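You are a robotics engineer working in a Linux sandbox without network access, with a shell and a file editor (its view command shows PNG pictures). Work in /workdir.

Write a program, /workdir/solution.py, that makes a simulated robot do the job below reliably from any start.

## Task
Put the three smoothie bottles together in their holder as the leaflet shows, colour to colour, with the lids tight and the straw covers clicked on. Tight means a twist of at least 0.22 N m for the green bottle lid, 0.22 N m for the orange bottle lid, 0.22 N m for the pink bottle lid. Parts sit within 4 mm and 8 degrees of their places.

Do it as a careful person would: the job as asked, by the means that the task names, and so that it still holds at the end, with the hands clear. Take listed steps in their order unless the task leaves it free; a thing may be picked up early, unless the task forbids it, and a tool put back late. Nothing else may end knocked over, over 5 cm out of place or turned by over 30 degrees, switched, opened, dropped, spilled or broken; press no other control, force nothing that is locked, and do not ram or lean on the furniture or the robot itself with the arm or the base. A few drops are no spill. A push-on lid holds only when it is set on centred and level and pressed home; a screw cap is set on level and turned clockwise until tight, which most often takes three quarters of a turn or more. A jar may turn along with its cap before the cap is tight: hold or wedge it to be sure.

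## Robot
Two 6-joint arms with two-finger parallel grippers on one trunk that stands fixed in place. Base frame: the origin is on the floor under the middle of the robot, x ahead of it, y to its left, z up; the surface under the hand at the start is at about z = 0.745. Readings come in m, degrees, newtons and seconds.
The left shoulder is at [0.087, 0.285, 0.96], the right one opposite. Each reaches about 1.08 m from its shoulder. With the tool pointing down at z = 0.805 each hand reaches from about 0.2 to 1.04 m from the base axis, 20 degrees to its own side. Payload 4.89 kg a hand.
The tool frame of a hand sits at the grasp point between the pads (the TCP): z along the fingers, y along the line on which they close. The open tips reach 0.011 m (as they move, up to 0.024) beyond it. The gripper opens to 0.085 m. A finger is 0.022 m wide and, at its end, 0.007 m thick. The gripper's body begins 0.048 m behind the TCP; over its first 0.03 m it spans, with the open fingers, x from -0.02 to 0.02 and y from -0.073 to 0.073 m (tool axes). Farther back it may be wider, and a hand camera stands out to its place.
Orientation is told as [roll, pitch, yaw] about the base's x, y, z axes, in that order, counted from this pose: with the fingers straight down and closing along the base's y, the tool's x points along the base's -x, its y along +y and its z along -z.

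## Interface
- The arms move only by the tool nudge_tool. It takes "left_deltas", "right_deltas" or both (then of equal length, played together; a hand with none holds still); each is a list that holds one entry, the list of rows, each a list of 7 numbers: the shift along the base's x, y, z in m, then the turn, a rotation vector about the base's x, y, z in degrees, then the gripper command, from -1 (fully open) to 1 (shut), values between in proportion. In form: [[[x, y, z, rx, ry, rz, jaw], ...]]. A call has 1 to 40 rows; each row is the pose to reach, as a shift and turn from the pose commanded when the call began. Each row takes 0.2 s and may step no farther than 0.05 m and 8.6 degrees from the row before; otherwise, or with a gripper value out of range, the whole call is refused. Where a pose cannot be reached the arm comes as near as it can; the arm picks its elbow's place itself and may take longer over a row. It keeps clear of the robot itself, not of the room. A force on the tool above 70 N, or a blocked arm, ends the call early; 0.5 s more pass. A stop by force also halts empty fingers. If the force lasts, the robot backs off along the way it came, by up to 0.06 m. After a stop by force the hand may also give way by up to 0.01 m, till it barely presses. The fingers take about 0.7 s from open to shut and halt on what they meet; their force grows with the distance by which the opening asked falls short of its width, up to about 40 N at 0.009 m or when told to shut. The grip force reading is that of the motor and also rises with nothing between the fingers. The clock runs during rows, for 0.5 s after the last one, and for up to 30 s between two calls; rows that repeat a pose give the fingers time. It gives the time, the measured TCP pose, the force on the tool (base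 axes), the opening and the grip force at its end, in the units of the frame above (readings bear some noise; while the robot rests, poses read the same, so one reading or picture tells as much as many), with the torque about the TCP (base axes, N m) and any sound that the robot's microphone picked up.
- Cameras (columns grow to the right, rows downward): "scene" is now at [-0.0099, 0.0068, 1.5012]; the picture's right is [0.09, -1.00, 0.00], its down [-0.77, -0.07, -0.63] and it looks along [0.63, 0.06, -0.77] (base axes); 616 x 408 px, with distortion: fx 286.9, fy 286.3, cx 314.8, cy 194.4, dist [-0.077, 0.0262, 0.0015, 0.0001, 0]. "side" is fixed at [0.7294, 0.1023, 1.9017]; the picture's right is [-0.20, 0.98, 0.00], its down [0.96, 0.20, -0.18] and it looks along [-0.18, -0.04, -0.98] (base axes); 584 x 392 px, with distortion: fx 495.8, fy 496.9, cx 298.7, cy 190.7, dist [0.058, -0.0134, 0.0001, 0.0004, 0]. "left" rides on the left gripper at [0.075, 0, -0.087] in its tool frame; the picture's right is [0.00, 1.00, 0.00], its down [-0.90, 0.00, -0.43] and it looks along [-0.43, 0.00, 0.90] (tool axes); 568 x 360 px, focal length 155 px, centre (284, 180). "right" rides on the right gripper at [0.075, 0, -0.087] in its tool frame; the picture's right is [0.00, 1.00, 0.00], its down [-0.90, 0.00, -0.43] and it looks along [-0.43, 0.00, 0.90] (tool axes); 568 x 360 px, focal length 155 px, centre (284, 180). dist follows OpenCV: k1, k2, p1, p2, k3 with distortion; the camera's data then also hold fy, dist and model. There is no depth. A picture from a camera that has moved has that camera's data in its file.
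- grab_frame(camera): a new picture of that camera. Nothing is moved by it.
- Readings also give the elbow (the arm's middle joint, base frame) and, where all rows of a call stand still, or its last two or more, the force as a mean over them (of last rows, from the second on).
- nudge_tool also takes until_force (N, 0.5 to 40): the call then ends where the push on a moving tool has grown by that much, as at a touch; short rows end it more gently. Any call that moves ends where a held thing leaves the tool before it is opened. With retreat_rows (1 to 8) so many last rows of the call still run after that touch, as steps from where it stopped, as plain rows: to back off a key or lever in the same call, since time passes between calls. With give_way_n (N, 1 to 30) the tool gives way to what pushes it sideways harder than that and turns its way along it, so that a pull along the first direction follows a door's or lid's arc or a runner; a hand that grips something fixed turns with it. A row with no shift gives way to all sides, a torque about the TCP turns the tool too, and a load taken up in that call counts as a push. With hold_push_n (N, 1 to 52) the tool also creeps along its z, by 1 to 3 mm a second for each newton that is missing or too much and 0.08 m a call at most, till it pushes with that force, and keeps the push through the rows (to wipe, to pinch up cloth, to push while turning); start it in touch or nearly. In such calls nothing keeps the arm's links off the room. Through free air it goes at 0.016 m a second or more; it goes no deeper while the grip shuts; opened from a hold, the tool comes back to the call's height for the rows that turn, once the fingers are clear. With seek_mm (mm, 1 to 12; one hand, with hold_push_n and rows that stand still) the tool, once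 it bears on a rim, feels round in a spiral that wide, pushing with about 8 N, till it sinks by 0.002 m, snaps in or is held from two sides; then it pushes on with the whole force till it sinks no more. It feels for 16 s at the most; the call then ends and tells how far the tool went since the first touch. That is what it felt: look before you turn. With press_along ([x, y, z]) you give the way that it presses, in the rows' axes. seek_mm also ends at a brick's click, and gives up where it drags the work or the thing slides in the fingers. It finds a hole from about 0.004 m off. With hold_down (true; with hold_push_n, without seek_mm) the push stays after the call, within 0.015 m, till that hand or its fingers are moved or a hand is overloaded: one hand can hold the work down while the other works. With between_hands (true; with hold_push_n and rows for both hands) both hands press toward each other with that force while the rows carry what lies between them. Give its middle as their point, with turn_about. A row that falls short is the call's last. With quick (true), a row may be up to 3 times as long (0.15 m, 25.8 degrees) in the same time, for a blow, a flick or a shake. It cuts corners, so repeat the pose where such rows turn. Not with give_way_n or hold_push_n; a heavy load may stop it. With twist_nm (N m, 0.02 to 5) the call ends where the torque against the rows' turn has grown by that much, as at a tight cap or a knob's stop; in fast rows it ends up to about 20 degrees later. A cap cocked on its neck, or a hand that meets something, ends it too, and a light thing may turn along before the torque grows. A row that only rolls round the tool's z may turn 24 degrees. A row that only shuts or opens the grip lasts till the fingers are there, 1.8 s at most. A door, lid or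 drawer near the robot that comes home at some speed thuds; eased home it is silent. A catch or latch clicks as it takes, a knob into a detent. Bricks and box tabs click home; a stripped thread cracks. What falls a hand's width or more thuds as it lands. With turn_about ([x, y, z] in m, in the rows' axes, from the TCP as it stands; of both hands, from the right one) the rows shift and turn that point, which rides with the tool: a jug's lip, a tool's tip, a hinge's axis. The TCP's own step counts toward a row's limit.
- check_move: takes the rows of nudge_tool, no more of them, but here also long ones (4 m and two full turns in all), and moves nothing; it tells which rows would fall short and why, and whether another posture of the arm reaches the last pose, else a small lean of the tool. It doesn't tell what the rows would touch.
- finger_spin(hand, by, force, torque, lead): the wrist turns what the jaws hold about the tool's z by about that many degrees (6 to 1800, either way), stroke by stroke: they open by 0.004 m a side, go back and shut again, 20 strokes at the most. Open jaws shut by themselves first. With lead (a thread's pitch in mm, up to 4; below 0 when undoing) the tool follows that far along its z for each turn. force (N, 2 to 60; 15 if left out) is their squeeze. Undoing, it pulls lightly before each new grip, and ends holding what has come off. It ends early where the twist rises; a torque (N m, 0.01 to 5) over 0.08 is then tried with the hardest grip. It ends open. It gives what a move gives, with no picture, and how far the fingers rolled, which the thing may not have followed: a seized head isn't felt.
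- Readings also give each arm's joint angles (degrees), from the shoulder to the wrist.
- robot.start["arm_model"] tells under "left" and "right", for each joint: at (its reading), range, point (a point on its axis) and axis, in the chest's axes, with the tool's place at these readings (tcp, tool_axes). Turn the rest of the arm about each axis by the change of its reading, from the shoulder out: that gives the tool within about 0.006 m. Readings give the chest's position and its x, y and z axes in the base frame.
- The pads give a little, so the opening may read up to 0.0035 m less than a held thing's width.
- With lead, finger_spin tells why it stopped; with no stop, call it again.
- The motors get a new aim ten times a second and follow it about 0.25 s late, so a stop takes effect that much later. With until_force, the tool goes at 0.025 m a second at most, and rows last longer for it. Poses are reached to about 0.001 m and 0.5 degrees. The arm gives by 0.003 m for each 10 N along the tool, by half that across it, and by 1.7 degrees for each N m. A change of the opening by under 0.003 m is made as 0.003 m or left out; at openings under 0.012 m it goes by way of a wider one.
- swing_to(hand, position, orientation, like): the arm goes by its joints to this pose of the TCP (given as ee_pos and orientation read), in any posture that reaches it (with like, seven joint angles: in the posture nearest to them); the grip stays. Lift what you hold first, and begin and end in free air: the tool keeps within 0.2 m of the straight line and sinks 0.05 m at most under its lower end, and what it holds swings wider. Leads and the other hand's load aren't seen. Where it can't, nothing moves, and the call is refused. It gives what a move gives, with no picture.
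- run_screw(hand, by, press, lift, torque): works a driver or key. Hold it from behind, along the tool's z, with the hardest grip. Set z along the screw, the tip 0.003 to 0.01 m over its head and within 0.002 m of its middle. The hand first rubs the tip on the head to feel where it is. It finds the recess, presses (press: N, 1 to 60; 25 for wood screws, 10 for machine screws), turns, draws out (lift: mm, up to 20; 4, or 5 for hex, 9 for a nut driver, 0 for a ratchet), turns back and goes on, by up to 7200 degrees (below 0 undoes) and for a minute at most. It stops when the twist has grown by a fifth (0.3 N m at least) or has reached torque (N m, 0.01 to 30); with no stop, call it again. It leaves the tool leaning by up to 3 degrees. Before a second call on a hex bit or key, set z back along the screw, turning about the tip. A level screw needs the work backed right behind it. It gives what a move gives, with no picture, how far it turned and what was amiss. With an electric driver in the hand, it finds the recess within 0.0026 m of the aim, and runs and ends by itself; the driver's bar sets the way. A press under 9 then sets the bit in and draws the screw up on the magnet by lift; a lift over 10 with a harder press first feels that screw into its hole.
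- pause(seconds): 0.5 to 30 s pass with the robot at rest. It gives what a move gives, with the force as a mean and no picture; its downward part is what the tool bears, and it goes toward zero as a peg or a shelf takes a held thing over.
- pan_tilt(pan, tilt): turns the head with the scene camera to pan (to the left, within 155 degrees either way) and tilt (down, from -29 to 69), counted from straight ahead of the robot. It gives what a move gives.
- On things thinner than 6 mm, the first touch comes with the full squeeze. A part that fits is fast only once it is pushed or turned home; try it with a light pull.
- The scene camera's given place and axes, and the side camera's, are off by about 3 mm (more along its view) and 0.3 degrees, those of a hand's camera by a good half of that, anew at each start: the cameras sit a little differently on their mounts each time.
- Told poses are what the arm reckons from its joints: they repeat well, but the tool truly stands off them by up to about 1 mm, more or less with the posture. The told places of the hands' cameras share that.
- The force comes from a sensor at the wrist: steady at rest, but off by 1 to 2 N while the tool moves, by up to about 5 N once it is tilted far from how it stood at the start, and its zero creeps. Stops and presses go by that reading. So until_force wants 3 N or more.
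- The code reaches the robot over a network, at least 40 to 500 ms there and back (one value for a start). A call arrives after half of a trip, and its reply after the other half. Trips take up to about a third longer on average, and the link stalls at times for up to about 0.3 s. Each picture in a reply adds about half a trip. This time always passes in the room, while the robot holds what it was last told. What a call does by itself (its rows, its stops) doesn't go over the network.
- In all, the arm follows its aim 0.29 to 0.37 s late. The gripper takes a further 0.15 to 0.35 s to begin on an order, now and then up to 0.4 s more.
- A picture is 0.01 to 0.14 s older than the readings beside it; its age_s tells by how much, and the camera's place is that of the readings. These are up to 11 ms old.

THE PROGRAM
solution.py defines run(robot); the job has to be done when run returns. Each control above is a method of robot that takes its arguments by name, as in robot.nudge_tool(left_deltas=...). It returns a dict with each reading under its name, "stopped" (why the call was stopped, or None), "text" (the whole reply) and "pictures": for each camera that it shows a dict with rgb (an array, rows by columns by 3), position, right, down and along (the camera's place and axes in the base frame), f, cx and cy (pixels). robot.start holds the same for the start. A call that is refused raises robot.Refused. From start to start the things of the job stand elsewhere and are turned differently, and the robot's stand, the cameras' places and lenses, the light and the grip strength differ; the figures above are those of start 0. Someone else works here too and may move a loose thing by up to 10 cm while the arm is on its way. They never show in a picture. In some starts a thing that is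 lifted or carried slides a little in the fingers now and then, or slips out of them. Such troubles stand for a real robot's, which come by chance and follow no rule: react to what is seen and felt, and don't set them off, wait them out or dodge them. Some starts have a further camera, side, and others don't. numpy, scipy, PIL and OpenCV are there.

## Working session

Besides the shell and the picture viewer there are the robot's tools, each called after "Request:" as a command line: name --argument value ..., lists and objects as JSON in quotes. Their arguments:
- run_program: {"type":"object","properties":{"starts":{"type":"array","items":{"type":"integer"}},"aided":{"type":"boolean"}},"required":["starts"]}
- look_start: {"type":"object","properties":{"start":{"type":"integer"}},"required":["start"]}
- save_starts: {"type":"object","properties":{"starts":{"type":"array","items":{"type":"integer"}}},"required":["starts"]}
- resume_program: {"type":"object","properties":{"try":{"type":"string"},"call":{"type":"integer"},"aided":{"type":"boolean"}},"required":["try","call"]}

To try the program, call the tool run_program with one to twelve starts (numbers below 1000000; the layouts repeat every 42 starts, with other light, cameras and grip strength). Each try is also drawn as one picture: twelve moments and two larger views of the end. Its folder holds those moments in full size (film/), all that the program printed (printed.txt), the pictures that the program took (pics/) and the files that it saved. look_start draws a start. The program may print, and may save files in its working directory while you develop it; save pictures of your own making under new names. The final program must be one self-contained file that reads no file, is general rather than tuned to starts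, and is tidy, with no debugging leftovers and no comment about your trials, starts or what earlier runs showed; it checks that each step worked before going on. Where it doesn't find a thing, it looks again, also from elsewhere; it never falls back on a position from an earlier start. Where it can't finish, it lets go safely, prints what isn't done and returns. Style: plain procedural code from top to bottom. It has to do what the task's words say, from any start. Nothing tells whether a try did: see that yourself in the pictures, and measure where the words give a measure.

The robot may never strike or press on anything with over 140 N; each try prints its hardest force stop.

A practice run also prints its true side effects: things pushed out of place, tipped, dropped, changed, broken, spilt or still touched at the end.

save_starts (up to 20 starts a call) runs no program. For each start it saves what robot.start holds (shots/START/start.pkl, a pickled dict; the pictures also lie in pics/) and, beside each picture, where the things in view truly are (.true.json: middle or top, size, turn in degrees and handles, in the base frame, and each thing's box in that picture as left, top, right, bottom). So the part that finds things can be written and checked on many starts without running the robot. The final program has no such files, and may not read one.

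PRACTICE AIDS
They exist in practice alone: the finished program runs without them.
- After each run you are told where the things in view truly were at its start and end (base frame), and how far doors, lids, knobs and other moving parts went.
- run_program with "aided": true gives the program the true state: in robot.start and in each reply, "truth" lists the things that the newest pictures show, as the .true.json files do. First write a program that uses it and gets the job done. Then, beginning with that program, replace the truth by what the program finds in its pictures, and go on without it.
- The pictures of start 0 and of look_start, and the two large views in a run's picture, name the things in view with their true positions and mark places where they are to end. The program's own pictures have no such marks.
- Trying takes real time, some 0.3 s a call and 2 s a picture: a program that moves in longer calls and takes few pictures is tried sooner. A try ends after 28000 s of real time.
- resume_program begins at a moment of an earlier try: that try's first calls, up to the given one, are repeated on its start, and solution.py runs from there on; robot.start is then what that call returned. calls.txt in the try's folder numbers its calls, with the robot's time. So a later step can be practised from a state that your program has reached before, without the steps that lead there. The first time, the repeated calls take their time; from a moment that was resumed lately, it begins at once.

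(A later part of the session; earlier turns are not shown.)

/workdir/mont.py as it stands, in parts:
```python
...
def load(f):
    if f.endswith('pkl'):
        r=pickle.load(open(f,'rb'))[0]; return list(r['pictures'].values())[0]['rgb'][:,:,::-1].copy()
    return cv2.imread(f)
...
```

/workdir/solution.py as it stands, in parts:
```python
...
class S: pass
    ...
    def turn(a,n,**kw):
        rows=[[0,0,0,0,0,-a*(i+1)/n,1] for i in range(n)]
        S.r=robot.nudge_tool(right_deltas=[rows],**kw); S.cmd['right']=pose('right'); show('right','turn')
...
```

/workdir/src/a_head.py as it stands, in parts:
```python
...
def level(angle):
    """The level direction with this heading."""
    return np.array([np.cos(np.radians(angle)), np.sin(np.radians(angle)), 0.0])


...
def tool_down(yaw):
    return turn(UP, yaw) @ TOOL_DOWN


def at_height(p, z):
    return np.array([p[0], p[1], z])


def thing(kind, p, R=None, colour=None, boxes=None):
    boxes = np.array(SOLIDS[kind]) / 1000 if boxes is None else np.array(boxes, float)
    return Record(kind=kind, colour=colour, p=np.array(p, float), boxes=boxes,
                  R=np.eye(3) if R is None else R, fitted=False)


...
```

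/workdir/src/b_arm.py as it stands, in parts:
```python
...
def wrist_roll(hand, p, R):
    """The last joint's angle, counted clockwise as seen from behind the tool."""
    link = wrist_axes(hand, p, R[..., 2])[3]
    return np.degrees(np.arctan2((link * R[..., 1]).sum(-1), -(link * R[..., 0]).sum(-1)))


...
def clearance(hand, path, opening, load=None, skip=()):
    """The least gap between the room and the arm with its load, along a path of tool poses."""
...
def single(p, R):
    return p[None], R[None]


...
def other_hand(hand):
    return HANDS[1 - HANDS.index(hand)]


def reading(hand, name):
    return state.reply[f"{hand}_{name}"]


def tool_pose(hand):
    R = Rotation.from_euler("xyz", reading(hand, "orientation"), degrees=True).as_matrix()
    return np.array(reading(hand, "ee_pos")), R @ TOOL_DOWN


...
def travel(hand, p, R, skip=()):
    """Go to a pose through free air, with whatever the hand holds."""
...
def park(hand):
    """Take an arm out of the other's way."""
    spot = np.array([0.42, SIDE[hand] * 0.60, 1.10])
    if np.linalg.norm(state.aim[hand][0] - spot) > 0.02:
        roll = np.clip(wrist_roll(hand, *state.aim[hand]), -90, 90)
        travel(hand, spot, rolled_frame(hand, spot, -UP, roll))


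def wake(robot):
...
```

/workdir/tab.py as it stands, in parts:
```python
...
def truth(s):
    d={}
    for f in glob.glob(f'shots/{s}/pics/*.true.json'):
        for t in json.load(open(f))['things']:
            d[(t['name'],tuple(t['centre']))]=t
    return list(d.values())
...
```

```bash
cd /workdir; cat src/a_head.py src/b_arm.py
```

```text
"""Put three smoothie bottles together in their holder, in the leaflet's order.

Bottles, strainers, lids, straws, covers. Each part is found with the hand cameras
by fitting its shape to several pictures, is stood up first if it lies, and is then
taken from above and fitted. Every step is checked by touch and by sight.
Lengths are in metres and angles in degrees, unless a comment says otherwise.
"""
from types import SimpleNamespace as Record

import cv2
import numpy as np
from scipy import ndimage
from scipy.spatial.transform import Rotation

HANDS = ("left", "right")
COLOURS = ("green", "orange", "pink")
UP = np.array([0.0, 0.0, 1.0])
TOOL_DOWN = np.diag([-1.0, 1.0, -1.0])
FULL_OPEN = 0.085
TABLE_Z = 0.745

# Each kind of thing as rounded boxes about its middle, in mm:
# middle x, y, z, half size x, y, z, and the radius of the upright edges.
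SOLIDS = {
    "bottle": [(0, 0, -12, 27, 27, 50, 8), (0, 0, 50, 22, 22, 12, 22)],
    "strainer": [(0, 0, -4, 17, 17, 11, 17), (0, 0, 11, 21, 21, 4, 21)],
    "lid": [(0, 0, -5.75, 26, 26, 12.25, 26), (0, 0, 12, 9, 9, 6, 9)],
    "straw": [(0, 0, 0, 4, 4, 84, 4)],
    "cover": [(0, 0, 0, 13.5, 13.5, 22, 13.5)],
    "holder": [(0, 0, 0, 39, 124, 25, 0), (0, 0, 20, 31, 160, 8, 15)],
    "stand": [(0, 0, 0, 21, 83, 22.5, 0)],
    "board": [(0, 0, 0, 160, 380, 6, 0)],
    "sheet": [(0, 0, 0, 2, 210, 141, 0)],
    "mount": [(0, 0, 0, 150, 560, 30, 0)],
}
HEIGHT = {"bottle": 0.124, "strainer": 0.030, "lid": 0.036, "straw": 0.168, "cover": 0.044}
WIDTH = {"bottle": 0.054, "strainer": 0.042, "lid": 0.052, "straw": 0.008, "cover": 0.027}

# The arms: first pivot, link lengths and the wrist's offset from the arm's plane.
PIVOT = {"left": np.array([0.06, 0.42, 0.96]), "right": np.array([0.06, -0.42, 0.96])}
SIDE = {"left": 1, "right": -1}
UPPER_ARM, FOREARM, WRIST_OFFSET, WRIST_LINK, TOOL_LENGTH = 0.425, 0.392, 0.134, 0.100, 0.242

state = Record()


class Setback(Exception):
    """A step did not work out."""


# ---------------------------------------------------------------- geometry

def unit(v):
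    return v / np.maximum(np.linalg.norm(v, axis=-1, keepdims=True), 1e-12)


def turn(axis, angle):
    return Rotation.from_rotvec(np.asarray(axis, float) * angle, degrees=True).as_matrix()


def turn_vector(R):
    return Rotation.from_matrix(R).as_rotvec(degrees=True)


def angle_between(a, b):
    return float(np.degrees(np.arctan2(np.linalg.norm(np.cross(a, b)), a @ b)))


def level(angle):
    """The level direction with this heading."""
    return np.array([np.cos(np.radians(angle)), np.sin(np.radians(angle)), 0.0])


def heading(v):
    return float(np.degrees(np.arctan2(v[1], v[0])))


def frame(z, y):
    """Axes with the given z and with y as near as can be to the given one."""
    z = unit(z)
    x = unit(np.cross(y, z))
    return np.column_stack([x, np.cross(z, x), z])


def tool_down(yaw):
    return turn(UP, yaw) @ TOOL_DOWN


def at_height(p, z):
    return np.array([p[0], p[1], z])


def thing(kind, p, R=None, colour=None, boxes=None):
    boxes = np.array(SOLIDS[kind]) / 1000 if boxes is None else np.array(boxes, float)
    return Record(kind=kind, colour=colour, p=np.array(p, float), boxes=boxes,
                  R=np.eye(3) if R is None else R, fitted=False)


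def moved(t, p, R):
    return Record(**{**vars(t), "p": p, "R": R})


def tilt(t):
    return angle_between(t.R[:, 2], UP)


def distance_to(t, points):
    """Signed distance of points from the surface of a thing."""
    local = (points - t.p) @ t.R
    nearest = np.inf
    for box in t.boxes:
        q = np.abs(local - box[:3]) - box[3:6]
        x, y, z = q[..., 0] + box[6], q[..., 1] + box[6], q[..., 2]
        r = np.hypot(np.maximum(x, 0), np.maximum(y, 0)) + np.minimum(np.maximum(x, y), 0) - box[6]
        d = np.hypot(np.maximum(r, 0), np.maximum(z, 0)) + np.minimum(np.maximum(r, z), 0)
        nearest = np.minimum(nearest, d)
    return nearest


def surface_points(t):
    """Points on the upright faces of a part, in its own axes."""
    points = []
    for box in t.boxes:
        ring = cross_section(box[3], box[6], 16)
        for z in np.linspace(-box[5], box[5], int(box[5] / 0.006) + 2):
            points.append(np.column_stack([ring, np.full(len(ring), z)]) + box[:3])
    return np.concatenate(points)


def cross_section(half, corner, count):
    """Points round a square with rounded corners, which is a circle if corner equals half."""
    a = np.arange(count) * 2 * np.pi / count
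    ray = np.column_stack([np.cos(a), np.sin(a)])
    big, small = np.abs(ray).max(1), np.abs(ray).min(1)
    flat = half - corner
    along = flat * (big + small)
    on_corner = along + np.sqrt(np.maximum(along ** 2 - 2 * flat ** 2 + corner ** 2, 0))
    return ray * np.where(half * small / big <= flat, half / big, on_corner)[:, None]


def lowest_z(t):
    return float((surface_points(t) @ t.R[2]).min() + t.p[2])


def highest_z(t):
    return float((surface_points(t) @ t.R[2]).max() + t.p[2])


# ---------------------------------------------------------------- the arms and the room round them

def tip_reach(opening):
    """How far the finger tips stand beyond the TCP."""
    return np.sqrt(0.057 ** 2 - (opening / 2 - 0.004) ** 2) - 0.033


def block(xs, ys, zs, radius):
    return np.array([(x, y, z, radius) for x in xs for y in ys for z in zs])


def chain(a, b, count, radius):
    """Spheres from a to b; both may hold many points."""
    s = np.linspace(0, 1, count)[:, None]
    middles = np.asarray(a)[..., None, :] * (1 - s) + np.asarray(b)[..., None, :] * s
    return np.concatenate([middles, np.full(middles.shape[:-1] + (1,), radius)], -1)


def hand_spheres(opening):
    """The gripper with its camera as spheres (x, y, z, radius) in the tool frame."""
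    h, tip = opening / 2, tip_reach(opening)
    finger = [block((-0.011, 0, 0.011), (h, h + 0.007), (tip, tip - 0.007), 0),
              block((-0.011, 0, 0.011), (h, h + 0.012), tip - np.array([0.015, 0.025, 0.036]), 0)]
    for x in (-0.006, 0.006):
        finger.append(chain((x, h + 0.018, tip - 0.050), (x, 0.056, tip - 0.100), 5, 0.013))
        finger.append(chain((x, h + 0.011, tip - 0.050), (x, 0.020, -0.085), 4, 0.011))
    finger = np.concatenate(finger)
    return np.concatenate([
        finger, finger * (1, -1, 1, 1),
        block((-0.010, 0.010), (-0.014, 0, 0.014), (-0.059,), 0.011),
        chain((0, 0, -0.105), (0, 0, -0.205), 6, 0.040),
        block((0.055, 0.070, 0.084), (-0.012, 0.012), (-0.087, -0.108), 0.015),
        block((-0.043,), (-0.012, 0.012), (-0.085, -0.100, -0.116), 0.015)])


def wrist_axes(hand, p, z):
    """The wrist's middle, the arm's forward and sideways directions, and the wrist link's."""
    wrist = p - TOOL_LENGTH * z
    d = wrist - PIVOT[hand]
    span = np.maximum(np.hypot(d[..., 0], d[..., 1]), WRIST_OFFSET)
    a = np.arctan2(d[..., 1], d[..., 0]) + SIDE[hand] * np.arcsin(WRIST_OFFSET / span)
    ahead = np.stack([np.cos(a), np.sin(a), 0 * a], -1)
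    across = np.cross(UP, ahead)
    return wrist, ahead, across, unit(np.cross(z, across))


def wrist_roll(hand, p, R):
    """The last joint's angle, counted clockwise as seen from behind the tool."""
    link = wrist_axes(hand, p, R[..., 2])[3]
    return np.degrees(np.arctan2((link * R[..., 1]).sum(-1), -(link * R[..., 0]).sum(-1)))


def rolled_frame(hand, p, z, roll):
    """The tool's axes for a given direction of the fingers and angle of the last joint."""
    link = wrist_axes(hand, p, z)[3]
    a = np.radians(roll)[..., None]
    x = -(link * np.cos(a) + np.cross(z, link) * np.sin(a))
    return np.stack([x, np.cross(z, x), z], -1)


def arm_spheres(hand, p, R):
    """The arm's links as spheres for each tool pose, and whether the arm reaches it easily."""
    wrist, ahead, across, link = wrist_axes(hand, p, R[..., 2])
    knuckle = wrist - WRIST_LINK * link
    d = knuckle - PIVOT[hand]
    out, rise = (d * ahead).sum(-1), d[..., 2]
    cosine = (out ** 2 + rise ** 2 - UPPER_ARM ** 2 - FOREARM ** 2) / (2 * UPPER_ARM * FOREARM)
    bend = np.arccos(np.clip(cosine, -1, 1))
    lean = np.arctan2(out, rise) - np.arctan2(FOREARM * np.sin(bend), UPPER_ARM + FOREARM * np.cos(bend))
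    elbow = PIVOT[hand] + UPPER_ARM * (np.sin(lean)[..., None] * ahead + np.cos(lean)[..., None] * UP)
    forearm_end = knuckle + SIDE[hand] * 0.127 * across
    flex = np.degrees(lean + bend + np.arctan2(link[..., 2], (link * ahead).sum(-1)))
    easy = ((bend > np.radians(20)) & (bend < np.radians(152)) & (flex > -20) & (flex < 250)
            & (out > 0.08) & (np.abs((R[..., 2] * across).sum(-1)) < 0.9)
            & (np.abs(wrist_roll(hand, p, R)) < 171))
    spheres = np.concatenate([
        chain(wrist, wrist - 0.02 * R[..., 2], 2, 0.055),
        chain(wrist, knuckle - 0.02 * link, 4, 0.055),
        chain(knuckle, forearm_end + SIDE[hand] * 0.02 * across, 4, 0.055),
        chain(forearm_end, elbow, 7, 0.058)], -2)
    return spheres, easy


def clearance(hand, path, opening, load=None, skip=()):
    """The least gap between the room and the arm with its load, along a path of tool poses."""
    p, R = path
    links, easy = arm_spheres(hand, p, R)
    if not easy.all():
        return -1.0
    own = hand_spheres(opening)
    if load is not None:
        points = surface_points(load) @ load.R.T + load.p
        own = np.concatenate([own, np.column_stack([points, np.zeros(len(points))])])
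    middles = np.concatenate([(own[:, :3] @ R.swapaxes(1, 2) + p[:, None]).reshape(-1, 3),
                              links[..., :3].reshape(-1, 3)])
    radii = np.concatenate([np.tile(own[:, 3], len(p)), links[..., 3].ravel()])
    gap = min(0.05, (middles[:, 2] - radii).min() - TABLE_Z)
    for t in state.things:
        if gap < -0.002:
            return gap
        if any(t is other for other in skip):
            continue
        extent = np.abs(t.R) @ (np.abs(t.boxes[:, :3]) + t.boxes[:, 3:6]).max(0) + gap
        near = middles[:, 2] - radii < t.p[2] + extent[2]
        for axis in (0, 1):
            near &= np.abs(middles[:, axis] - t.p[axis]) - radii < extent[axis]
        if near.any():
            gap = min(gap, (distance_to(t, middles[near]) - radii[near]).min())
    other = other_hand(hand)
    q, Q = state.aim[other]
    idle = np.concatenate([arm_spheres(other, q, Q)[0], chain(q, q - 0.2 * Q[:, 2], 4, 0.1)])
    big = radii > 0.012
    between = np.linalg.norm(middles[big, None] - idle[:, :3], axis=-1) - radii[big, None] - idle[:, 3]
    return min(gap, between.min() - 0.02)


def single(p, R):
    return p[None], R[None]


def stretch(hand, start, end, step=0.04):
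    """Tool poses along a straight line, in steps that one row may take; the start is left out."""
    (p0, R0), (p1, R1) = start, end
    roll0, roll1 = wrist_roll(hand, p0, R0), wrist_roll(hand, p1, R1)
    count = max(1, int(np.ceil(np.linalg.norm(p1 - p0) / step)))
    while True:
        s = np.linspace(0, 1, count + 1)[:, None]
        p = p0 + s * (p1 - p0)
        R = rolled_frame(hand, p, unit(R0[:, 2] + s * (R1[:, 2] - R0[:, 2])), roll0 + s[:, 0] * (roll1 - roll0))
        widest = np.linalg.norm(turn_vector(R[1:] @ R[:-1].swapaxes(1, 2)), axis=1).max()
        if widest <= 8.0 or count > 200:
            return p[1:], R[1:]
        count = max(count + 1, int(count * widest / 8.0))


def through(hand, poses, step=0.04):
    """The path through several poses, dwelling on each so that no corner is cut."""
    ps, Rs = [], []
    for start, end in zip(poses, poses[1:]):
        if np.linalg.norm(end[0] - start[0]) > 1e-6 or not np.allclose(end[1], start[1]):
            p, R = stretch(hand, start, end, step)
            ps += [p, p[-1:]]
            Rs += [R, R[-1:]]
    return (np.concatenate(ps), np.concatenate(Rs)) if ps else single(*poses[-1])


def route(hand, start, end, opening, load=None, skip=()):
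    """Poses that lead from start to end clear of everything: straight, or else up and over."""
    ends = [clearance(hand, single(*pose), opening, load, skip) for pose in (start, end)]
    if ends[1] < 0:
        return None

    def clear(a, b, wanted):
        return clearance(hand, stretch(hand, a, b, 0.015), opening, load, skip) >= wanted

    if np.linalg.norm(end[0] - start[0]) < 0.25 and clear(start, end, 0.018):
        return [start, end]
    low = max(start[0][2], end[0][2])
    middle = np.array([0.45, (start[0][1] + end[0][1]) / 2, 0])
    for detour in (False, True):
        for z in np.arange(low, max(low, 1.16) + 0.03, 0.025):
            above = [(at_height(p, z), R) for p, R in (start, end)]
            if detour:
                roll = (wrist_roll(hand, *start) + wrist_roll(hand, *end)) / 2
                above.insert(1, (at_height(middle, z), rolled_frame(hand, middle, -UP, roll)))
            if (all(clear(a, b, 0.018) for a, b in zip(above, above[1:]))
                    and (z == start[0][2] or ends[0] == -1 or clear(start, above[0], min(ends[0], 0.006) - 0.003))
                    and clear(above[-1], end, min(ends[1], 0.006) - 0.003)):
                return [start, *above, end]
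    return None


# ---------------------------------------------------------------- moving

def other_hand(hand):
    return HANDS[1 - HANDS.index(hand)]


def reading(hand, name):
    return state.reply[f"{hand}_{name}"]


def tool_pose(hand):
    R = Rotation.from_euler("xyz", reading(hand, "orientation"), degrees=True).as_matrix()
    return np.array(reading(hand, "ee_pos")), R @ TOOL_DOWN


def send(hand, rows, **options):
    """One call of nudge_tool; rows hold the shift and the turn. Tells whether it was stopped."""
    jaw = float(np.clip(1 - 2 * state.jaw[hand] / FULL_OPEN, -1, 1))
    rows = [[*map(float, row), jaw] for row in rows]
    state.reply = state.robot.nudge_tool(**{f"{hand}_deltas": [rows]}, **options)
    return bool(state.reply["stopped"])


def follow(hand, path, **options):
    """Run along a path of tool poses. Tells whether the arm was stopped on the way."""
    p, R = path
    while len(p):
        p0, R0 = state.aim[hand]
        turns = turn_vector(R @ R0.T)
        steps = np.linalg.norm(np.diff(turns, axis=0), axis=1)
        count = min(40, 1 + int(np.argmax(np.append(steps > 8.5, True))))
        stopped = send(hand, np.column_stack([p - p0, turns])[:count], **options)
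        q, Q = tool_pose(hand)
        miss, twist = q - p[count - 1], turn_vector(Q @ R[count - 1].T)
        if stopped or "hold_push_n" in options:
            state.aim[hand] = q, Q
            return stopped
        if np.linalg.norm(miss) > 0.004 or np.linalg.norm(twist) > 3:
            state.aim[hand] = q, Q
            raise Setback(f"the {hand} arm fell short of a pose")
        state.aim[hand] = p[count - 1] + 0.3 * miss, turn(twist, 0.3) @ R[count - 1]
        p, R = p[count:], R[count:]
    return False


def go_straight(hand, p, R=None, step=0.04, **options):
    end = p, state.aim[hand][1] if R is None else R
    return follow(hand, through(hand, [state.aim[hand], end], step), **options)


def travel(hand, p, R, skip=()):
    """Go to a pose through free air, with whatever the hand holds."""
    load = state.load[hand]
    opening = state.jaw[hand] if load is None else WIDTH[load.kind]
    poses = route(hand, state.aim[hand], (p, R), max(opening, reading(hand, "opening")), load, skip)
    if poses is None:
        raise Setback(f"the {hand} arm has no free way")
    if follow(hand, through(hand, poses)):
        raise Setback(f"the {hand} arm was stopped on its way")


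def set_jaws(hand, opening):
    state.jaw[hand] = opening
    send(hand, [np.zeros(6)])


def park(hand):
    """Take an arm out of the other's way."""
    spot = np.array([0.42, SIDE[hand] * 0.60, 1.10])
    if np.linalg.norm(state.aim[hand][0] - spot) > 0.02:
        roll = np.clip(wrist_roll(hand, *state.aim[hand]), -90, 90)
        travel(hand, spot, rolled_frame(hand, spot, -UP, roll))


def wake(robot):
    state.robot, state.reply = robot, robot.start
    state.aim = {hand: tool_pose(hand) for hand in HANDS}
    state.jaw = {hand: FULL_OPEN for hand in HANDS}
    state.load = {hand: None for hand in HANDS}
    state.things = [thing("mount", (0.02, 0, 0.78))]
```

```bash
cd /workdir; cat tab.py mont.py rect.py base0.py col.py; python tab.py 0; ls runs v shots/0 shots/0/pics
```

```text
import json,glob,pickle,sys
def truth(s):
    d={}
    for f in glob.glob(f'shots/{s}/pics/*.true.json'):
        for t in json.load(open(f))['things']:
            d[(t['name'],tuple(t['centre']))]=t
    return list(d.values())
if __name__=='__main__':
  for s in map(int,sys.argv[1:]):
    st=pickle.load(open(f'shots/{s}/start.pkl','rb'))
    print('==',s,list(st['pictures']),st['left_ee_pos'],st['right_ee_pos'],st['head pan, tilt'] if 'head pan, tilt' in st else '',st['chest position'])
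    for t in sorted(truth(s),key=lambda t:t['name'].split()[-1]):
        print('  ',t['name'].ljust(24),t['centre'],t['size'],t['yaw'],t['tilt'],t['foot_top_z'],{k:v for k,v in t.items() if k not in('name','centre','size','yaw','tilt','foot_top_z','box')} or '')
import cv2,sys,pickle,numpy as np
def load(f):
    if f.endswith('pkl'):
        r=pickle.load(open(f,'rb'))[0]; return list(r['pictures'].values())[0]['rgb'][:,:,::-1].copy()
    return cv2.imread(f)
def mont(files,out,cols=2,s=1.5,crop=None):
    ims=[]
    for f in files:
        im=load(f) if isinstance(f,str) else f
        if crop: im=im[crop[1]:crop[3],crop[0]:crop[2]]
        im=cv2.resize(im,None,fx=s,fy=s,interpolation=cv2.INTER_CUBIC)
        if isinstance(f,str): cv2.putText(im,f.split('/')[-1][:-4],(5,18),0,.6,(0,255,255),2)
        ims.append(im)
    H=max(i.shape[0] for i in ims); W=max(i.shape[1] for i in ims)
    ims=[cv2.copyMakeBorder(i,0,H-i.shape[0],0,W-i.shape[1],0) for i in ims]
    while len(ims)%cols: ims.append(np.zeros_like(ims[0]))
    cv2.imwrite(out,np.vstack([np.hstack(ims[i:i+cols]) for i in range(0,len(ims),cols)]))
if __name__=='__main__':
    mont(sys.argv[4:],sys.argv[1],int(sys.argv[2]),float(sys.argv[3]))
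import cv2,pickle,numpy as np
def cam(f):
    r=pickle.load(open(f,'rb'))[0]; return list(r['pictures'].values())[0]
def proj(c,P):
    d=P-c['position']; z=d@c['along']
    return np.stack([c['cx']+c['f']*(d@c['right'])/z,c['cy']+c['f']*(d@c['down'])/z],-1)
def rect(c,o,u,v,ur,vr,s=6):
    U,V=np.meshgrid(np.arange(ur[0]*s,ur[1]*s)/s,np.arange(vr[0]*s,vr[1]*s)/s)
    P=np.array(o)+U[...,None]*np.array(u)/1000+V[...,None]*np.array(v)/1000
    q=proj(c,P).astype(np.float32)-0.5
    im=cv2.remap(c['rgb'][:,:,::-1].copy(),q[...,0],q[...,1],cv2.INTER_CUBIC)
    im=np.clip(255*(im/255.)**0.7,0,255).astype(np.uint8)
    for a in range(ur[0],ur[1]):
        if a%10==0:
            for b in range(vr[0],vr[1]):
                if b%10==0: cv2.circle(im,(int((a-ur[0])*s),int((b-vr[0])*s)),1,(0,255,255),-1)
            cv2.putText(im,str(a),(int((a-ur[0])*s)-8,10),0,.33,(255,255,255),1)
    for b in range(vr[0],vr[1]):
        if b%10==0: cv2.putText(im,str(b),(0,int((b-vr[0])*s)+4),0,.33,(255,255,255),1)
    return im
import numpy as np, cv2, pickle, time
from scipy.spatial.transform import Rotation as Rot
R0=np.diag([-1.,1,-1])
class S: pass
def rv(v): return Rot.from_rotvec(v,degrees=True).as_matrix()
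def Rz(a): return rv([0,0,a])
def Ry(a): return rv([0,a,0])
def Rx(a): return rv([a,0,0])
def init(robot):
    S.robot=robot; S.r=robot.start; S.jaw={'left':-1,'right':-1}; S.cmd={h:pose(h) for h in S.jaw}
def pose(h):
    return np.array(S.r[h+'_ee_pos']), Rot.from_euler('xyz',S.r[h+'_orientation'],degrees=True).as_matrix()@R0
def jaw_of(w): return float(np.clip(1-2*w/0.085,-1,1))
STD=('left_','right_','t:','chest','head','right joints','left joints')
def show(h,tag=''):
    r=S.r
    print(tag,h,r[h+'_ee_pos'],r[h+'_orientation'],'F',r[h+'_ft_force'],'T',r[h+'_ft_torque'],'op',r[h+'_opening'],r[h+'_grasp_force'],'t',r['t'],[l for l in r['text'].split('\n') if not l.startswith(STD)] or '')
def move(h,p=None,R=None,jaw=None,step=0.04,astep=8,hold=1,n=1,tag='',**kw):
    p0,Ra=S.cmd[h]
    p=p0 if p is None else np.array(p,float); R=Ra if R is None else R
    if jaw is not None: S.jaw[h]=jaw
    d=p-p0; w=Rot.from_matrix(R@Ra.T).as_rotvec(degrees=True)
    n=int(max(n,np.ceil(np.linalg.norm(d)/step),np.ceil(np.linalg.norm(w)/astep)))
    rows=[[*map(float,d*(i+1)/n),*map(float,w*(i+1)/n),S.jaw[h]] for i in range(n)]
    rows+=[rows[-1]]*hold
    assert len(rows)<=40
    S.r=S.robot.nudge_tool(**{h+'_deltas':[rows]},**kw)
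    p1,R1=pose(h)
    S.cmd[h]=(p,R) if not (S.r['stopped'] or 'hold_push_n' in kw) else (p1,R1)
    show(h,tag+' err %s %.1f'%(((p1-p)*1000).round(1),np.degrees(Rot.from_matrix(R1@R.T).magnitude())))
    return S.r
def rel(h,d,**kw): return move(h,S.cmd[h][0]+np.array(d),**kw)
def grab(c,name=None):
    r=S.robot.grab_frame(camera=c)
    if name: pickle.dump((r,S.r),open(name+'.pkl','wb'))
    return r
def tr(name,c='side'):
    L=[t for t in grab(c)['truth'] if name in t['name']]
    print('TRUTH',[(t['name'],t['centre'],t['yaw'],t['tilt']) for t in L]); return L
from tab import *
from rect import proj
import numpy as np,cv2
pl=np.full((900,1500,3),255,np.uint8)
def put(uv,c,r=1):
    for u,v in uv: cv2.circle(pl,(int(500+v*330),int(520-u*400)),r,c,-1)
refs=[];D=[]
for s in range(44):
    st=pickle.load(open(f'shots/{s}/start.pkl','rb')); T=truth(s)
    H=np.mean([t['centre'] for t in T if 'steel' in t['name']],0)-[.145,0,0]
    for t in T:
        if t['name'] in('cork board','bottle leaflet') and s<12: print(s,H.round(3),t)
    for h in('left','right'):
        c=st['pictures'][h]; im=cv2.GaussianBlur(c['rgb'].astype(np.float32),(0,0),.7)
        L=np.log(im+8); F=np.dstack([L[...,0]-L[...,1],L[...,1]-L[...,2]])
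        m=(F[...,0]>.1)&(F[...,1]>.15)&(im[...,0]>70); m[210:]=0
        def at(P):
            q=np.round(proj(c,np.array(P,float).reshape(-1,3))-.5).astype(int); q=q[(q[:,0]>=0)&(q[:,0]<568)&(q[:,1]>=0)&(q[:,1]<205)]
            return q
        g=np.random.rand(3000,3)*[.35,1.1,0]+[H[0]-.1,H[1]-.5,.75]; q=at(g)
        ref=np.median(F[q[:,1],q[:,0]],0); refs.append(ref); F=F-ref
        bg=np.ones((360,568),bool)
        for t in json.load(open(f'shots/{s}/pics/000_{h}.true.json'))['things']:
            b=t.get('box',[0,0,0,0])
            if t['name']!='cork board': bg[max(0,b[1]-3):b[3]+3,max(0,b[0]-3):b[2]+3]=0
        q=at(g*[1,1,1]); q=q[bg[q[:,1],q[:,0]]][:150]; put(F[q[:,1],q[:,0]],(60,90,120))
        for t in T:
            n=t['name']; p=np.array(t['centre']); a=np.arange(0,6.28,.8); ring=np.stack([np.cos(a),np.sin(a),0*a],1)
            col={'green':(0,180,0),'orange':(0,140,255),'pink':(200,60,255)}.get(n.split()[0])
            if 'cover' in n: P=p+ring*.006
            elif 'lid' in n: P=p+ring*.018
            elif 'insert' in n and t['tilt']==0: P=p+ring*.018+[0,0,.014]; col=(255,200,0)
            elif 'holder' in n: P=p+[[0,.042,.023],[0,-.042,.023],[.033,0,.023]]; col=(150,0,0)
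            elif 'smoothie' in n and t['tilt']==90: P=p+ring*.003+[0,0,0]; continue
            else: continue
            q=at(P); D.append((col,F[q[:,1],q[:,0]]))
for col,f in D: put(f,col,2)
for v in np.arange(-1.5,3,.25): cv2.putText(pl,'%.2f'%v,(int(500+v*330)-15,890),0,.4,(0,0,0)); cv2.line(pl,(int(500+v*330),0),(int(500+v*330),880),(200,200,200))
for u in np.arange(-1,1.3,.25): cv2.putText(pl,'%.2f'%u,(0,int(520-u*400)),0,.4,(0,0,0)); cv2.line(pl,(30,int(520-u*400)),(1500,int(520-u*400)),(200,200,200))
cv2.imwrite('v/a.png',pl[150:,:1100]); print(np.percentile(refs,[0,10,50,90,100],axis=0))
== 0 ['scene', 'right', 'left', 'side'] [0.6744, 0.4045, 1.0735] [0.5524, -0.0889, 1.1015] [5.1, 50.7] [0.0001, -0.0001, 0.96]
   green smoothie bottle    [0.715, 0.139, 0.819] [0.054, 0.054, 0.124] -27.0 0 [0.757, 0.881] 
   orange smoothie bottle   [0.633, 0.496, 0.772] [0.054, 0.054, 0.124] -31.0 90 [0.745, 0.799] 
   pink smoothie bottle     [0.682, 0.442, 0.807] [0.054, 0.054, 0.124] -116.0 0 [0.745, 0.869] 
   green straw cover        [0.556, -0.406, 0.759] [0.027, 0.027, 0.044] -100.0 90 [0.74, 0.777] 
   orange straw cover       [0.482, 0.056, 0.77] [0.027, 0.027, 0.044] 151.0 90 [0.757, 0.784] 
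   pink straw cover         [0.801, -0.289, 0.758] [0.027, 0.027, 0.044] -84.0 90 [0.745, 0.772] 
   bottle holder            [0.561, 0.02, 0.784] [0.32, 0.08, 0.054] -90.0 0 [0.757, 0.81] 
   strainer insert          [0.613, 0.255, 0.772] [0.042, 0.042, 0.03] -133.0 0 [0.757, 0.787] 
   strainer insert          [0.8, 0.339, 0.764] [0.042, 0.042, 0.03] -120.0 79 [0.736, 0.792] 
   strainer insert          [0.427, 0.354, 0.76] [0.042, 0.042, 0.03] 51.0 0 [0.745, 0.775] 
   green bottle lid         [0.523, -0.292, 0.775] [0.052, 0.052, 0.036] 10.0 0 [0.757, 0.793] 
   orange bottle lid        [0.426, -0.114, 0.77] [0.052, 0.052, 0.036] 31.0 17 [0.742, 0.797] 
   pink bottle lid          [0.556, -0.199, 0.775] [0.052, 0.052, 0.036] -35.0 0 [0.757, 0.793] 
   steel straw              [0.706, 0.075, 0.841] [0.008, 0.008, 0.168] -90.0 0 [0.757, 0.925] 
   steel straw              [0.706, 0.02, 0.841] [0.008, 0.008, 0.168] -90.0 0 [0.757, 0.925] 
   steel straw              [0.706, -0.035, 0.841] [0.008, 0.008, 0.168] -90.0 0 [0.757, 0.925] 
runs:
004_start16
005_start0
006_start34
006_start36
007_start34
007_start36
007_start5
008_start5

shots/0:
pics
start.pkl

shots/0/pics:
000_left.json
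000_left.png
000_left.true.json
000_right.json
000_right.png
000_right.true.json
000_scene.json
000_scene.png
000_scene.true.json
000_side.json
000_side.png
000_side.true.json

v:
a.jpg
b.jpg
b.png
col.png
m0.jpg
m12.jpg
m18.jpg
m24.jpg
m30.jpg
m36.jpg
m42.jpg
m6.jpg
```

View /workdir/start0/pics/000_scene.png

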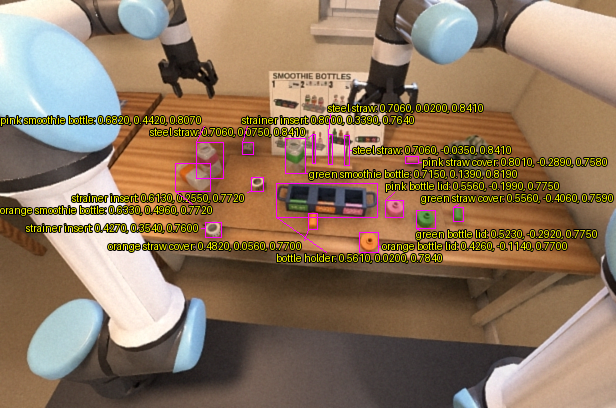

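View /workdir/start0/pics/000_right.png

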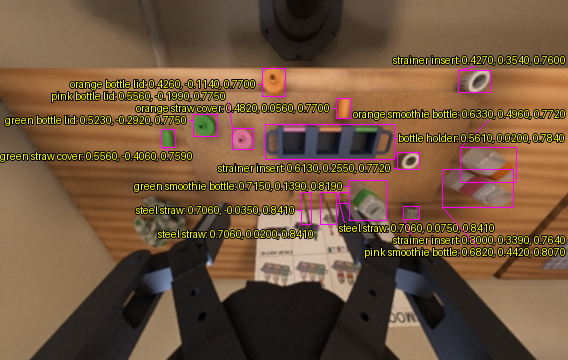

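```bash
cd /workdir; ls runs/005_start0 runs/006_start34 runs/006_start36 runs/007_start5 runs/007_start34 | tr '\n' ' '
```

```text
runs/005_start0: bot0.pkl bot1.pkl bot2.pkl calls.txt cov0.pkl cov1.pkl film film.png holder.pkl ins0.pkl ins1.pkl ins2.pkl leaf0.pkl leaf1.pkl leaf2.pkl lid0.pkl lid1.pkl pics printed.txt solution.py  runs/006_start34: b0.pkl b1.pkl b2.pkl b3.pkl calls.txt film film.png g0.pkl l1.pkl l2.pkl l3.pkl l3s.pkl l4s.pkl l5s.pkl l6s.pkl pics printed.txt s1.pkl s2.pkl s3.pkl s4.pkl side0.pkl solution.py t0.pkl t1.pkl t2.pkl t3.pkl t3s.pkl t4s.pkl t5.pkl t5s.pkl  runs/006_start36: b0.pkl b1.pkl b2.pkl b3.pkl calls.txt film film.png g0.pkl l1.pkl l2.pkl l3.pkl l3s.pkl l4s.pkl l5s.pkl l6s.pkl pics printed.txt s1.pkl s2.pkl s3.pkl s4.pkl side0.pkl solution.py t0.pkl t1.pkl t2.pkl t3.pkl t3s.pkl t4s.pkl t5.pkl t5s.pkl  runs/007_start34: b1.pkl b2.pkl b3.pkl b4.pkl b5.pkl calls.txt film film.png g0.pkl g1.pkl g2.pkl g3.pkl g4.pkl l1.pkl l2.pkl l3.pkl l3s.pkl l4s.pkl l5s.pkl l6s.pkl pics printed.txt s1.pkl s2.pkl s3.pkl s4.pkl side0.pkl solution.py t0.pkl t1.pkl t2.pkl t3.pkl t3s.pkl t4s.pkl t5.pkl t5s.pkl t6s.pkl  runs/007_start5: b1.pkl b2.pkl b3.pkl b4.pkl b5.pkl calls.txt film film.png g0.pkl g1.pkl g2.pkl g3.pkl g4.pkl l1.pkl l2.pkl l3.pkl l3s.pkl l4s.pkl l5s.pkl l6s.pkl pics printed.txt s1.pkl s2.pkl s3.pkl s4.pkl side0.pkl solution.py t0.pkl t1.pkl t2.pkl t3.pkl t3s.pkl t4s.pkl t5.pkl t5s.pkl t6s.pkl 
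```

```bash
cd /workdir; python mont.py v/a.jpg 3 1.0 runs/005_start0/{bot0,bot1,bot2,cov0,cov1,ins1,lid0,holder,leaf1}.pkl; python mont.py v/b.jpg 3 1.0 runs/007_start5/{b1,b2,b3,s2,l1,l2,t1,t2,t5}.pkl
```

```text
(no output)
```

View /workdir/v/a.jpg

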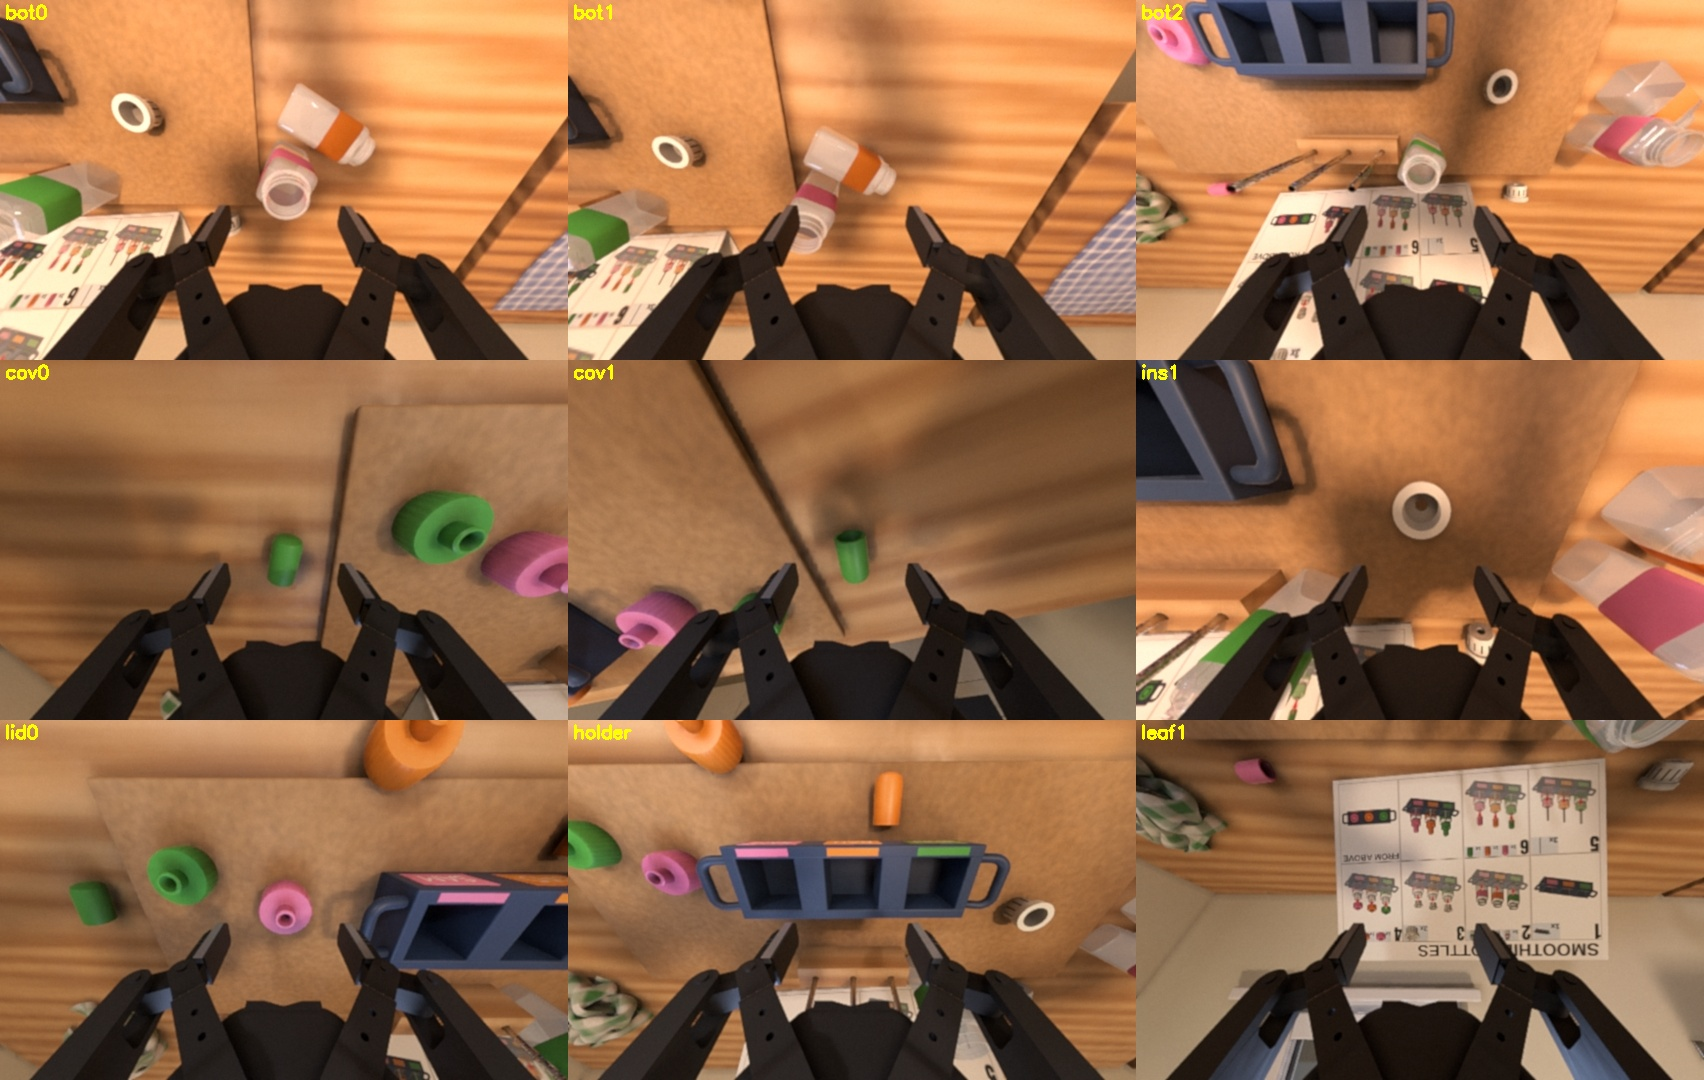

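View /workdir/v/b.jpg

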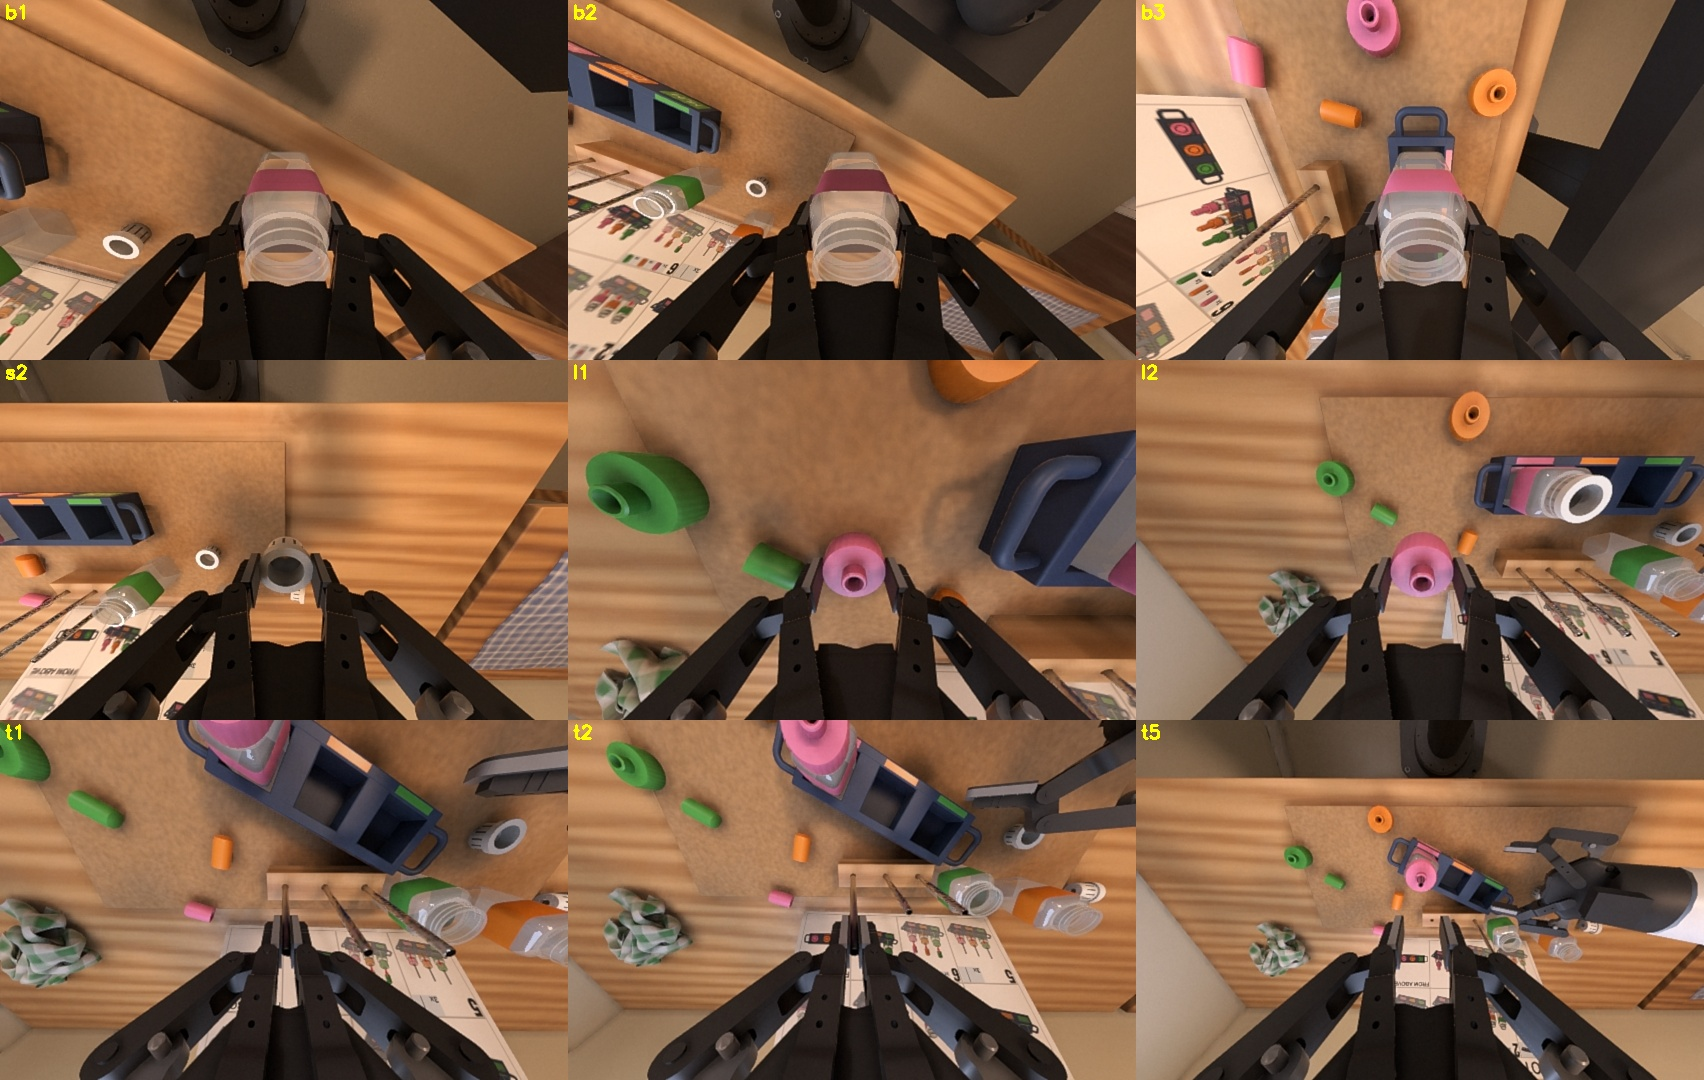

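```bash
cd /workdir; df -h . | tail -1; ls runs/007_start5/pics | head -12; cat runs/007_start5/pics/$(ls runs/007_start5/pics | grep json | sed -n 7p); echo; du -sh runs; python - <<'E'
from tab import *
import pickle
for s in (0,1,5):
    for t in truth(s):
        if t['name'] in('cork board','bottle leaflet') or 'towel' in t['name'] or 'stand' in t['name']: print(s,t)
import collections
c=collections.Counter(t['name'] for s in range(44) for t in truth(s)); print(c)
r=pickle.load(open('runs/007_start5/b1.pkl','rb'))[0]; print({k:v for k,v in list(r['pictures'].values())[0].items() if k!='rgb'})
E
```

```text
/dev/vda        252G  1.8G   80G   3% /
000_left.json
000_left.png
000_right.json
000_right.png
000_scene.json
000_scene.png
000_side.json
000_side.png
008_left.json
008_left.png
010_left.json
010_left.png
{"position": [0.4609, -0.1896, 0.9925], "right": [-1.0, -0.0, -0.0021], "down": [-0.0009, 0.9026, 0.4304], "along": [0.0018, 0.4304, -0.9026], "f": 155.1, "cx": 284.0, "cy": 180.0, "age_s": 0.102}
214M	runs
Counter({'strainer insert': 132, 'steel straw': 132, 'green smoothie bottle': 44, 'orange smoothie bottle': 44, 'pink smoothie bottle': 44, 'green bottle lid': 44, 'green straw cover': 44, 'orange bottle lid': 44, 'orange straw cover': 44, 'pink bottle lid': 44, 'pink straw cover': 44, 'bottle holder': 32, 'bottle leaflet': 10, 'green towel': 1, 'cork board': 1})
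{'position': array([0.296 , 0.3143, 0.9316]), 'right': array([-0.4502,  0.8929,  0.0014]), 'down': array([0.8062, 0.4058, 0.4306]), 'along': array([ 0.3839,  0.1951, -0.9025]), 'f': 155.1, 'cx': 284.0, 'cy': 180.0, 'age_s': 0.078}
```

```bash
cd /workdir; cat > build.py <<'E'
import sys
# usage: build.py file1 file2 ... (in src/, without .py) -> solution.py
parts=[open(f'src/{n}.py').read().strip('\n') for n in sys.argv[1:]]
open('solution.py','w').write('\n\n\n'.join(parts)+'\n')
compile(open('solution.py').read(),'solution.py','exec')
E
cat > src/dev_collect.py <<'E'
import pickle, time
LOG=[]
def snap(hand, tag):
    r=state.robot.grab_frame(camera=hand)
    c=r['pictures'][hand]
    LOG.append(dict(tag=tag,hand=hand,pose=tool_pose(hand),opening=reading(hand,'opening'),truth=r['truth'],
        cam={k:v for k,v in c.items() if k!='rgb'},png=cv2.imencode('.png',c['rgb'])[1]))
    for t in r['truth']: TR[(t['name'],tuple(np.round(t['centre'],2)))]=t
TR={}
def tent(p,yaw):
    out=[]
    for s in (-1,1):
        Rz=turn(UP,yaw)
        out.append(thing('sheet',at_height(p,0.8775)+Rz@[s*0.048,0,0],Rz@turn([0,1,0],-s*20)))
    return out
def run(robot):
    wake(robot)
    for t in robot.start['truth']: TR[(t['name'],tuple(np.round(t['centre'],2)))]=t
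    try:
        for hand in HANDS:
            park(other_hand(hand))
            s=SIDE[hand]
            for x,y in ((.45,.45),(.72,.45),(.72,.15),(.45,.15)):
                travel(hand,np.array([x,s*y,1.10]),tool_down(0)); snap(hand,'survey')
        T=[]
        for t in TR.values():
            if not any(u['name']==t['name'] and np.linalg.norm(np.array(u['centre'])-t['centre'])<.02 for u in T): T.append(t)
        H=np.mean([t['centre'] for t in T if 'steel' in t['name']],0)-[.145,0,0]
        state.things+= [thing('holder',at_height(H,.782)),thing('stand',at_height(H,.7795)+[.145,0,0]),thing('board',at_height(H,.751)+[.045,0,0])]
        L=[t for t in T if 'leaflet' in t['name']]
        if L: state.things+=tent(L[0]['centre'],L[0]['yaw']+90)
        else:
            for dy in(-.1,.1): state.things+=tent(H+[.32,dy,0],0)
        print(L, [t for t in T if 'towel' in t['name'] or 'board' in t['name']])
        parts=[]
        for t in T:
            n=t['name']; k='cover' if 'cover' in n else 'lid' if 'lid' in n else 'bottle' if 'smoothie' in n else 'strainer' if 'insert' in n else 'straw' if 'steel' in n else None
            if k is None: continue
            o=thing(k,t['centre'],turn(UP,t['yaw']),n.split()[0])
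            if t['tilt']>5: o.boxes=np.array([[0,0,0,.07,.07,.027,.07]]) if k=='bottle' else np.array([[0,0,0,.03,.03,.027,.03]])
            state.things.append(o); parts.append(o)
        for hand in HANDS[::-1]:
            park(other_hand(hand))
            for yaw in (0,90,160,-90,-160):
                R=tool_down(yaw)
                try:
                    travel(hand,at_height(H,.97)+R[:,0]*.02,R); snap(hand,'holder')
                except Setback as e: print('holder',yaw,e)
            for yaw in (0,-70,70):
                R=tool_down(yaw)
                try:
                    travel(hand,at_height(H,.97)+[.145,0,0]+R[:,0]*.05,R); snap(hand,'stand')
                except Setback as e: print('stand',yaw,e)
            for o in sorted(parts,key=lambda o:o.p[1]):
                if o.kind=='straw' or (o.p[1]>H[1])!=(hand=='left'): continue
                poses=[]
                for az in (0,90,180,270):
                    for az2,h in [(az+d,h) for h in (.075,.11,.15,.2,.26) for d in (15,35)]:
                        p=o.p+h*UP+level(az2)*(.55*(h+.087)-.075); R=tool_down(az2+180)
                        if clearance(hand,single(p,R),FULL_OPEN)>=.02:
                            poses.append((p,R)); break
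                poses.sort(key=lambda q:wrist_roll(hand,*q))
                if poses and wrist_roll(hand,*state.aim[hand])>0: poses.reverse()
                for q in poses:
                    try:
                        travel(hand,*q); snap(hand,o.colour+' '+o.kind+' %.3f %.3f'%tuple(o.p[:2]))
                    except Setback as e: print(o.colour,o.kind,e,state.reply['stopped'])
    finally:
        pickle.dump((LOG,T),open('data.pkl','wb'))
        print(len(LOG),state.reply['t'],time.process_time())
E
python build.py a_head b_arm dev_collect
```

```text
(no output)
```

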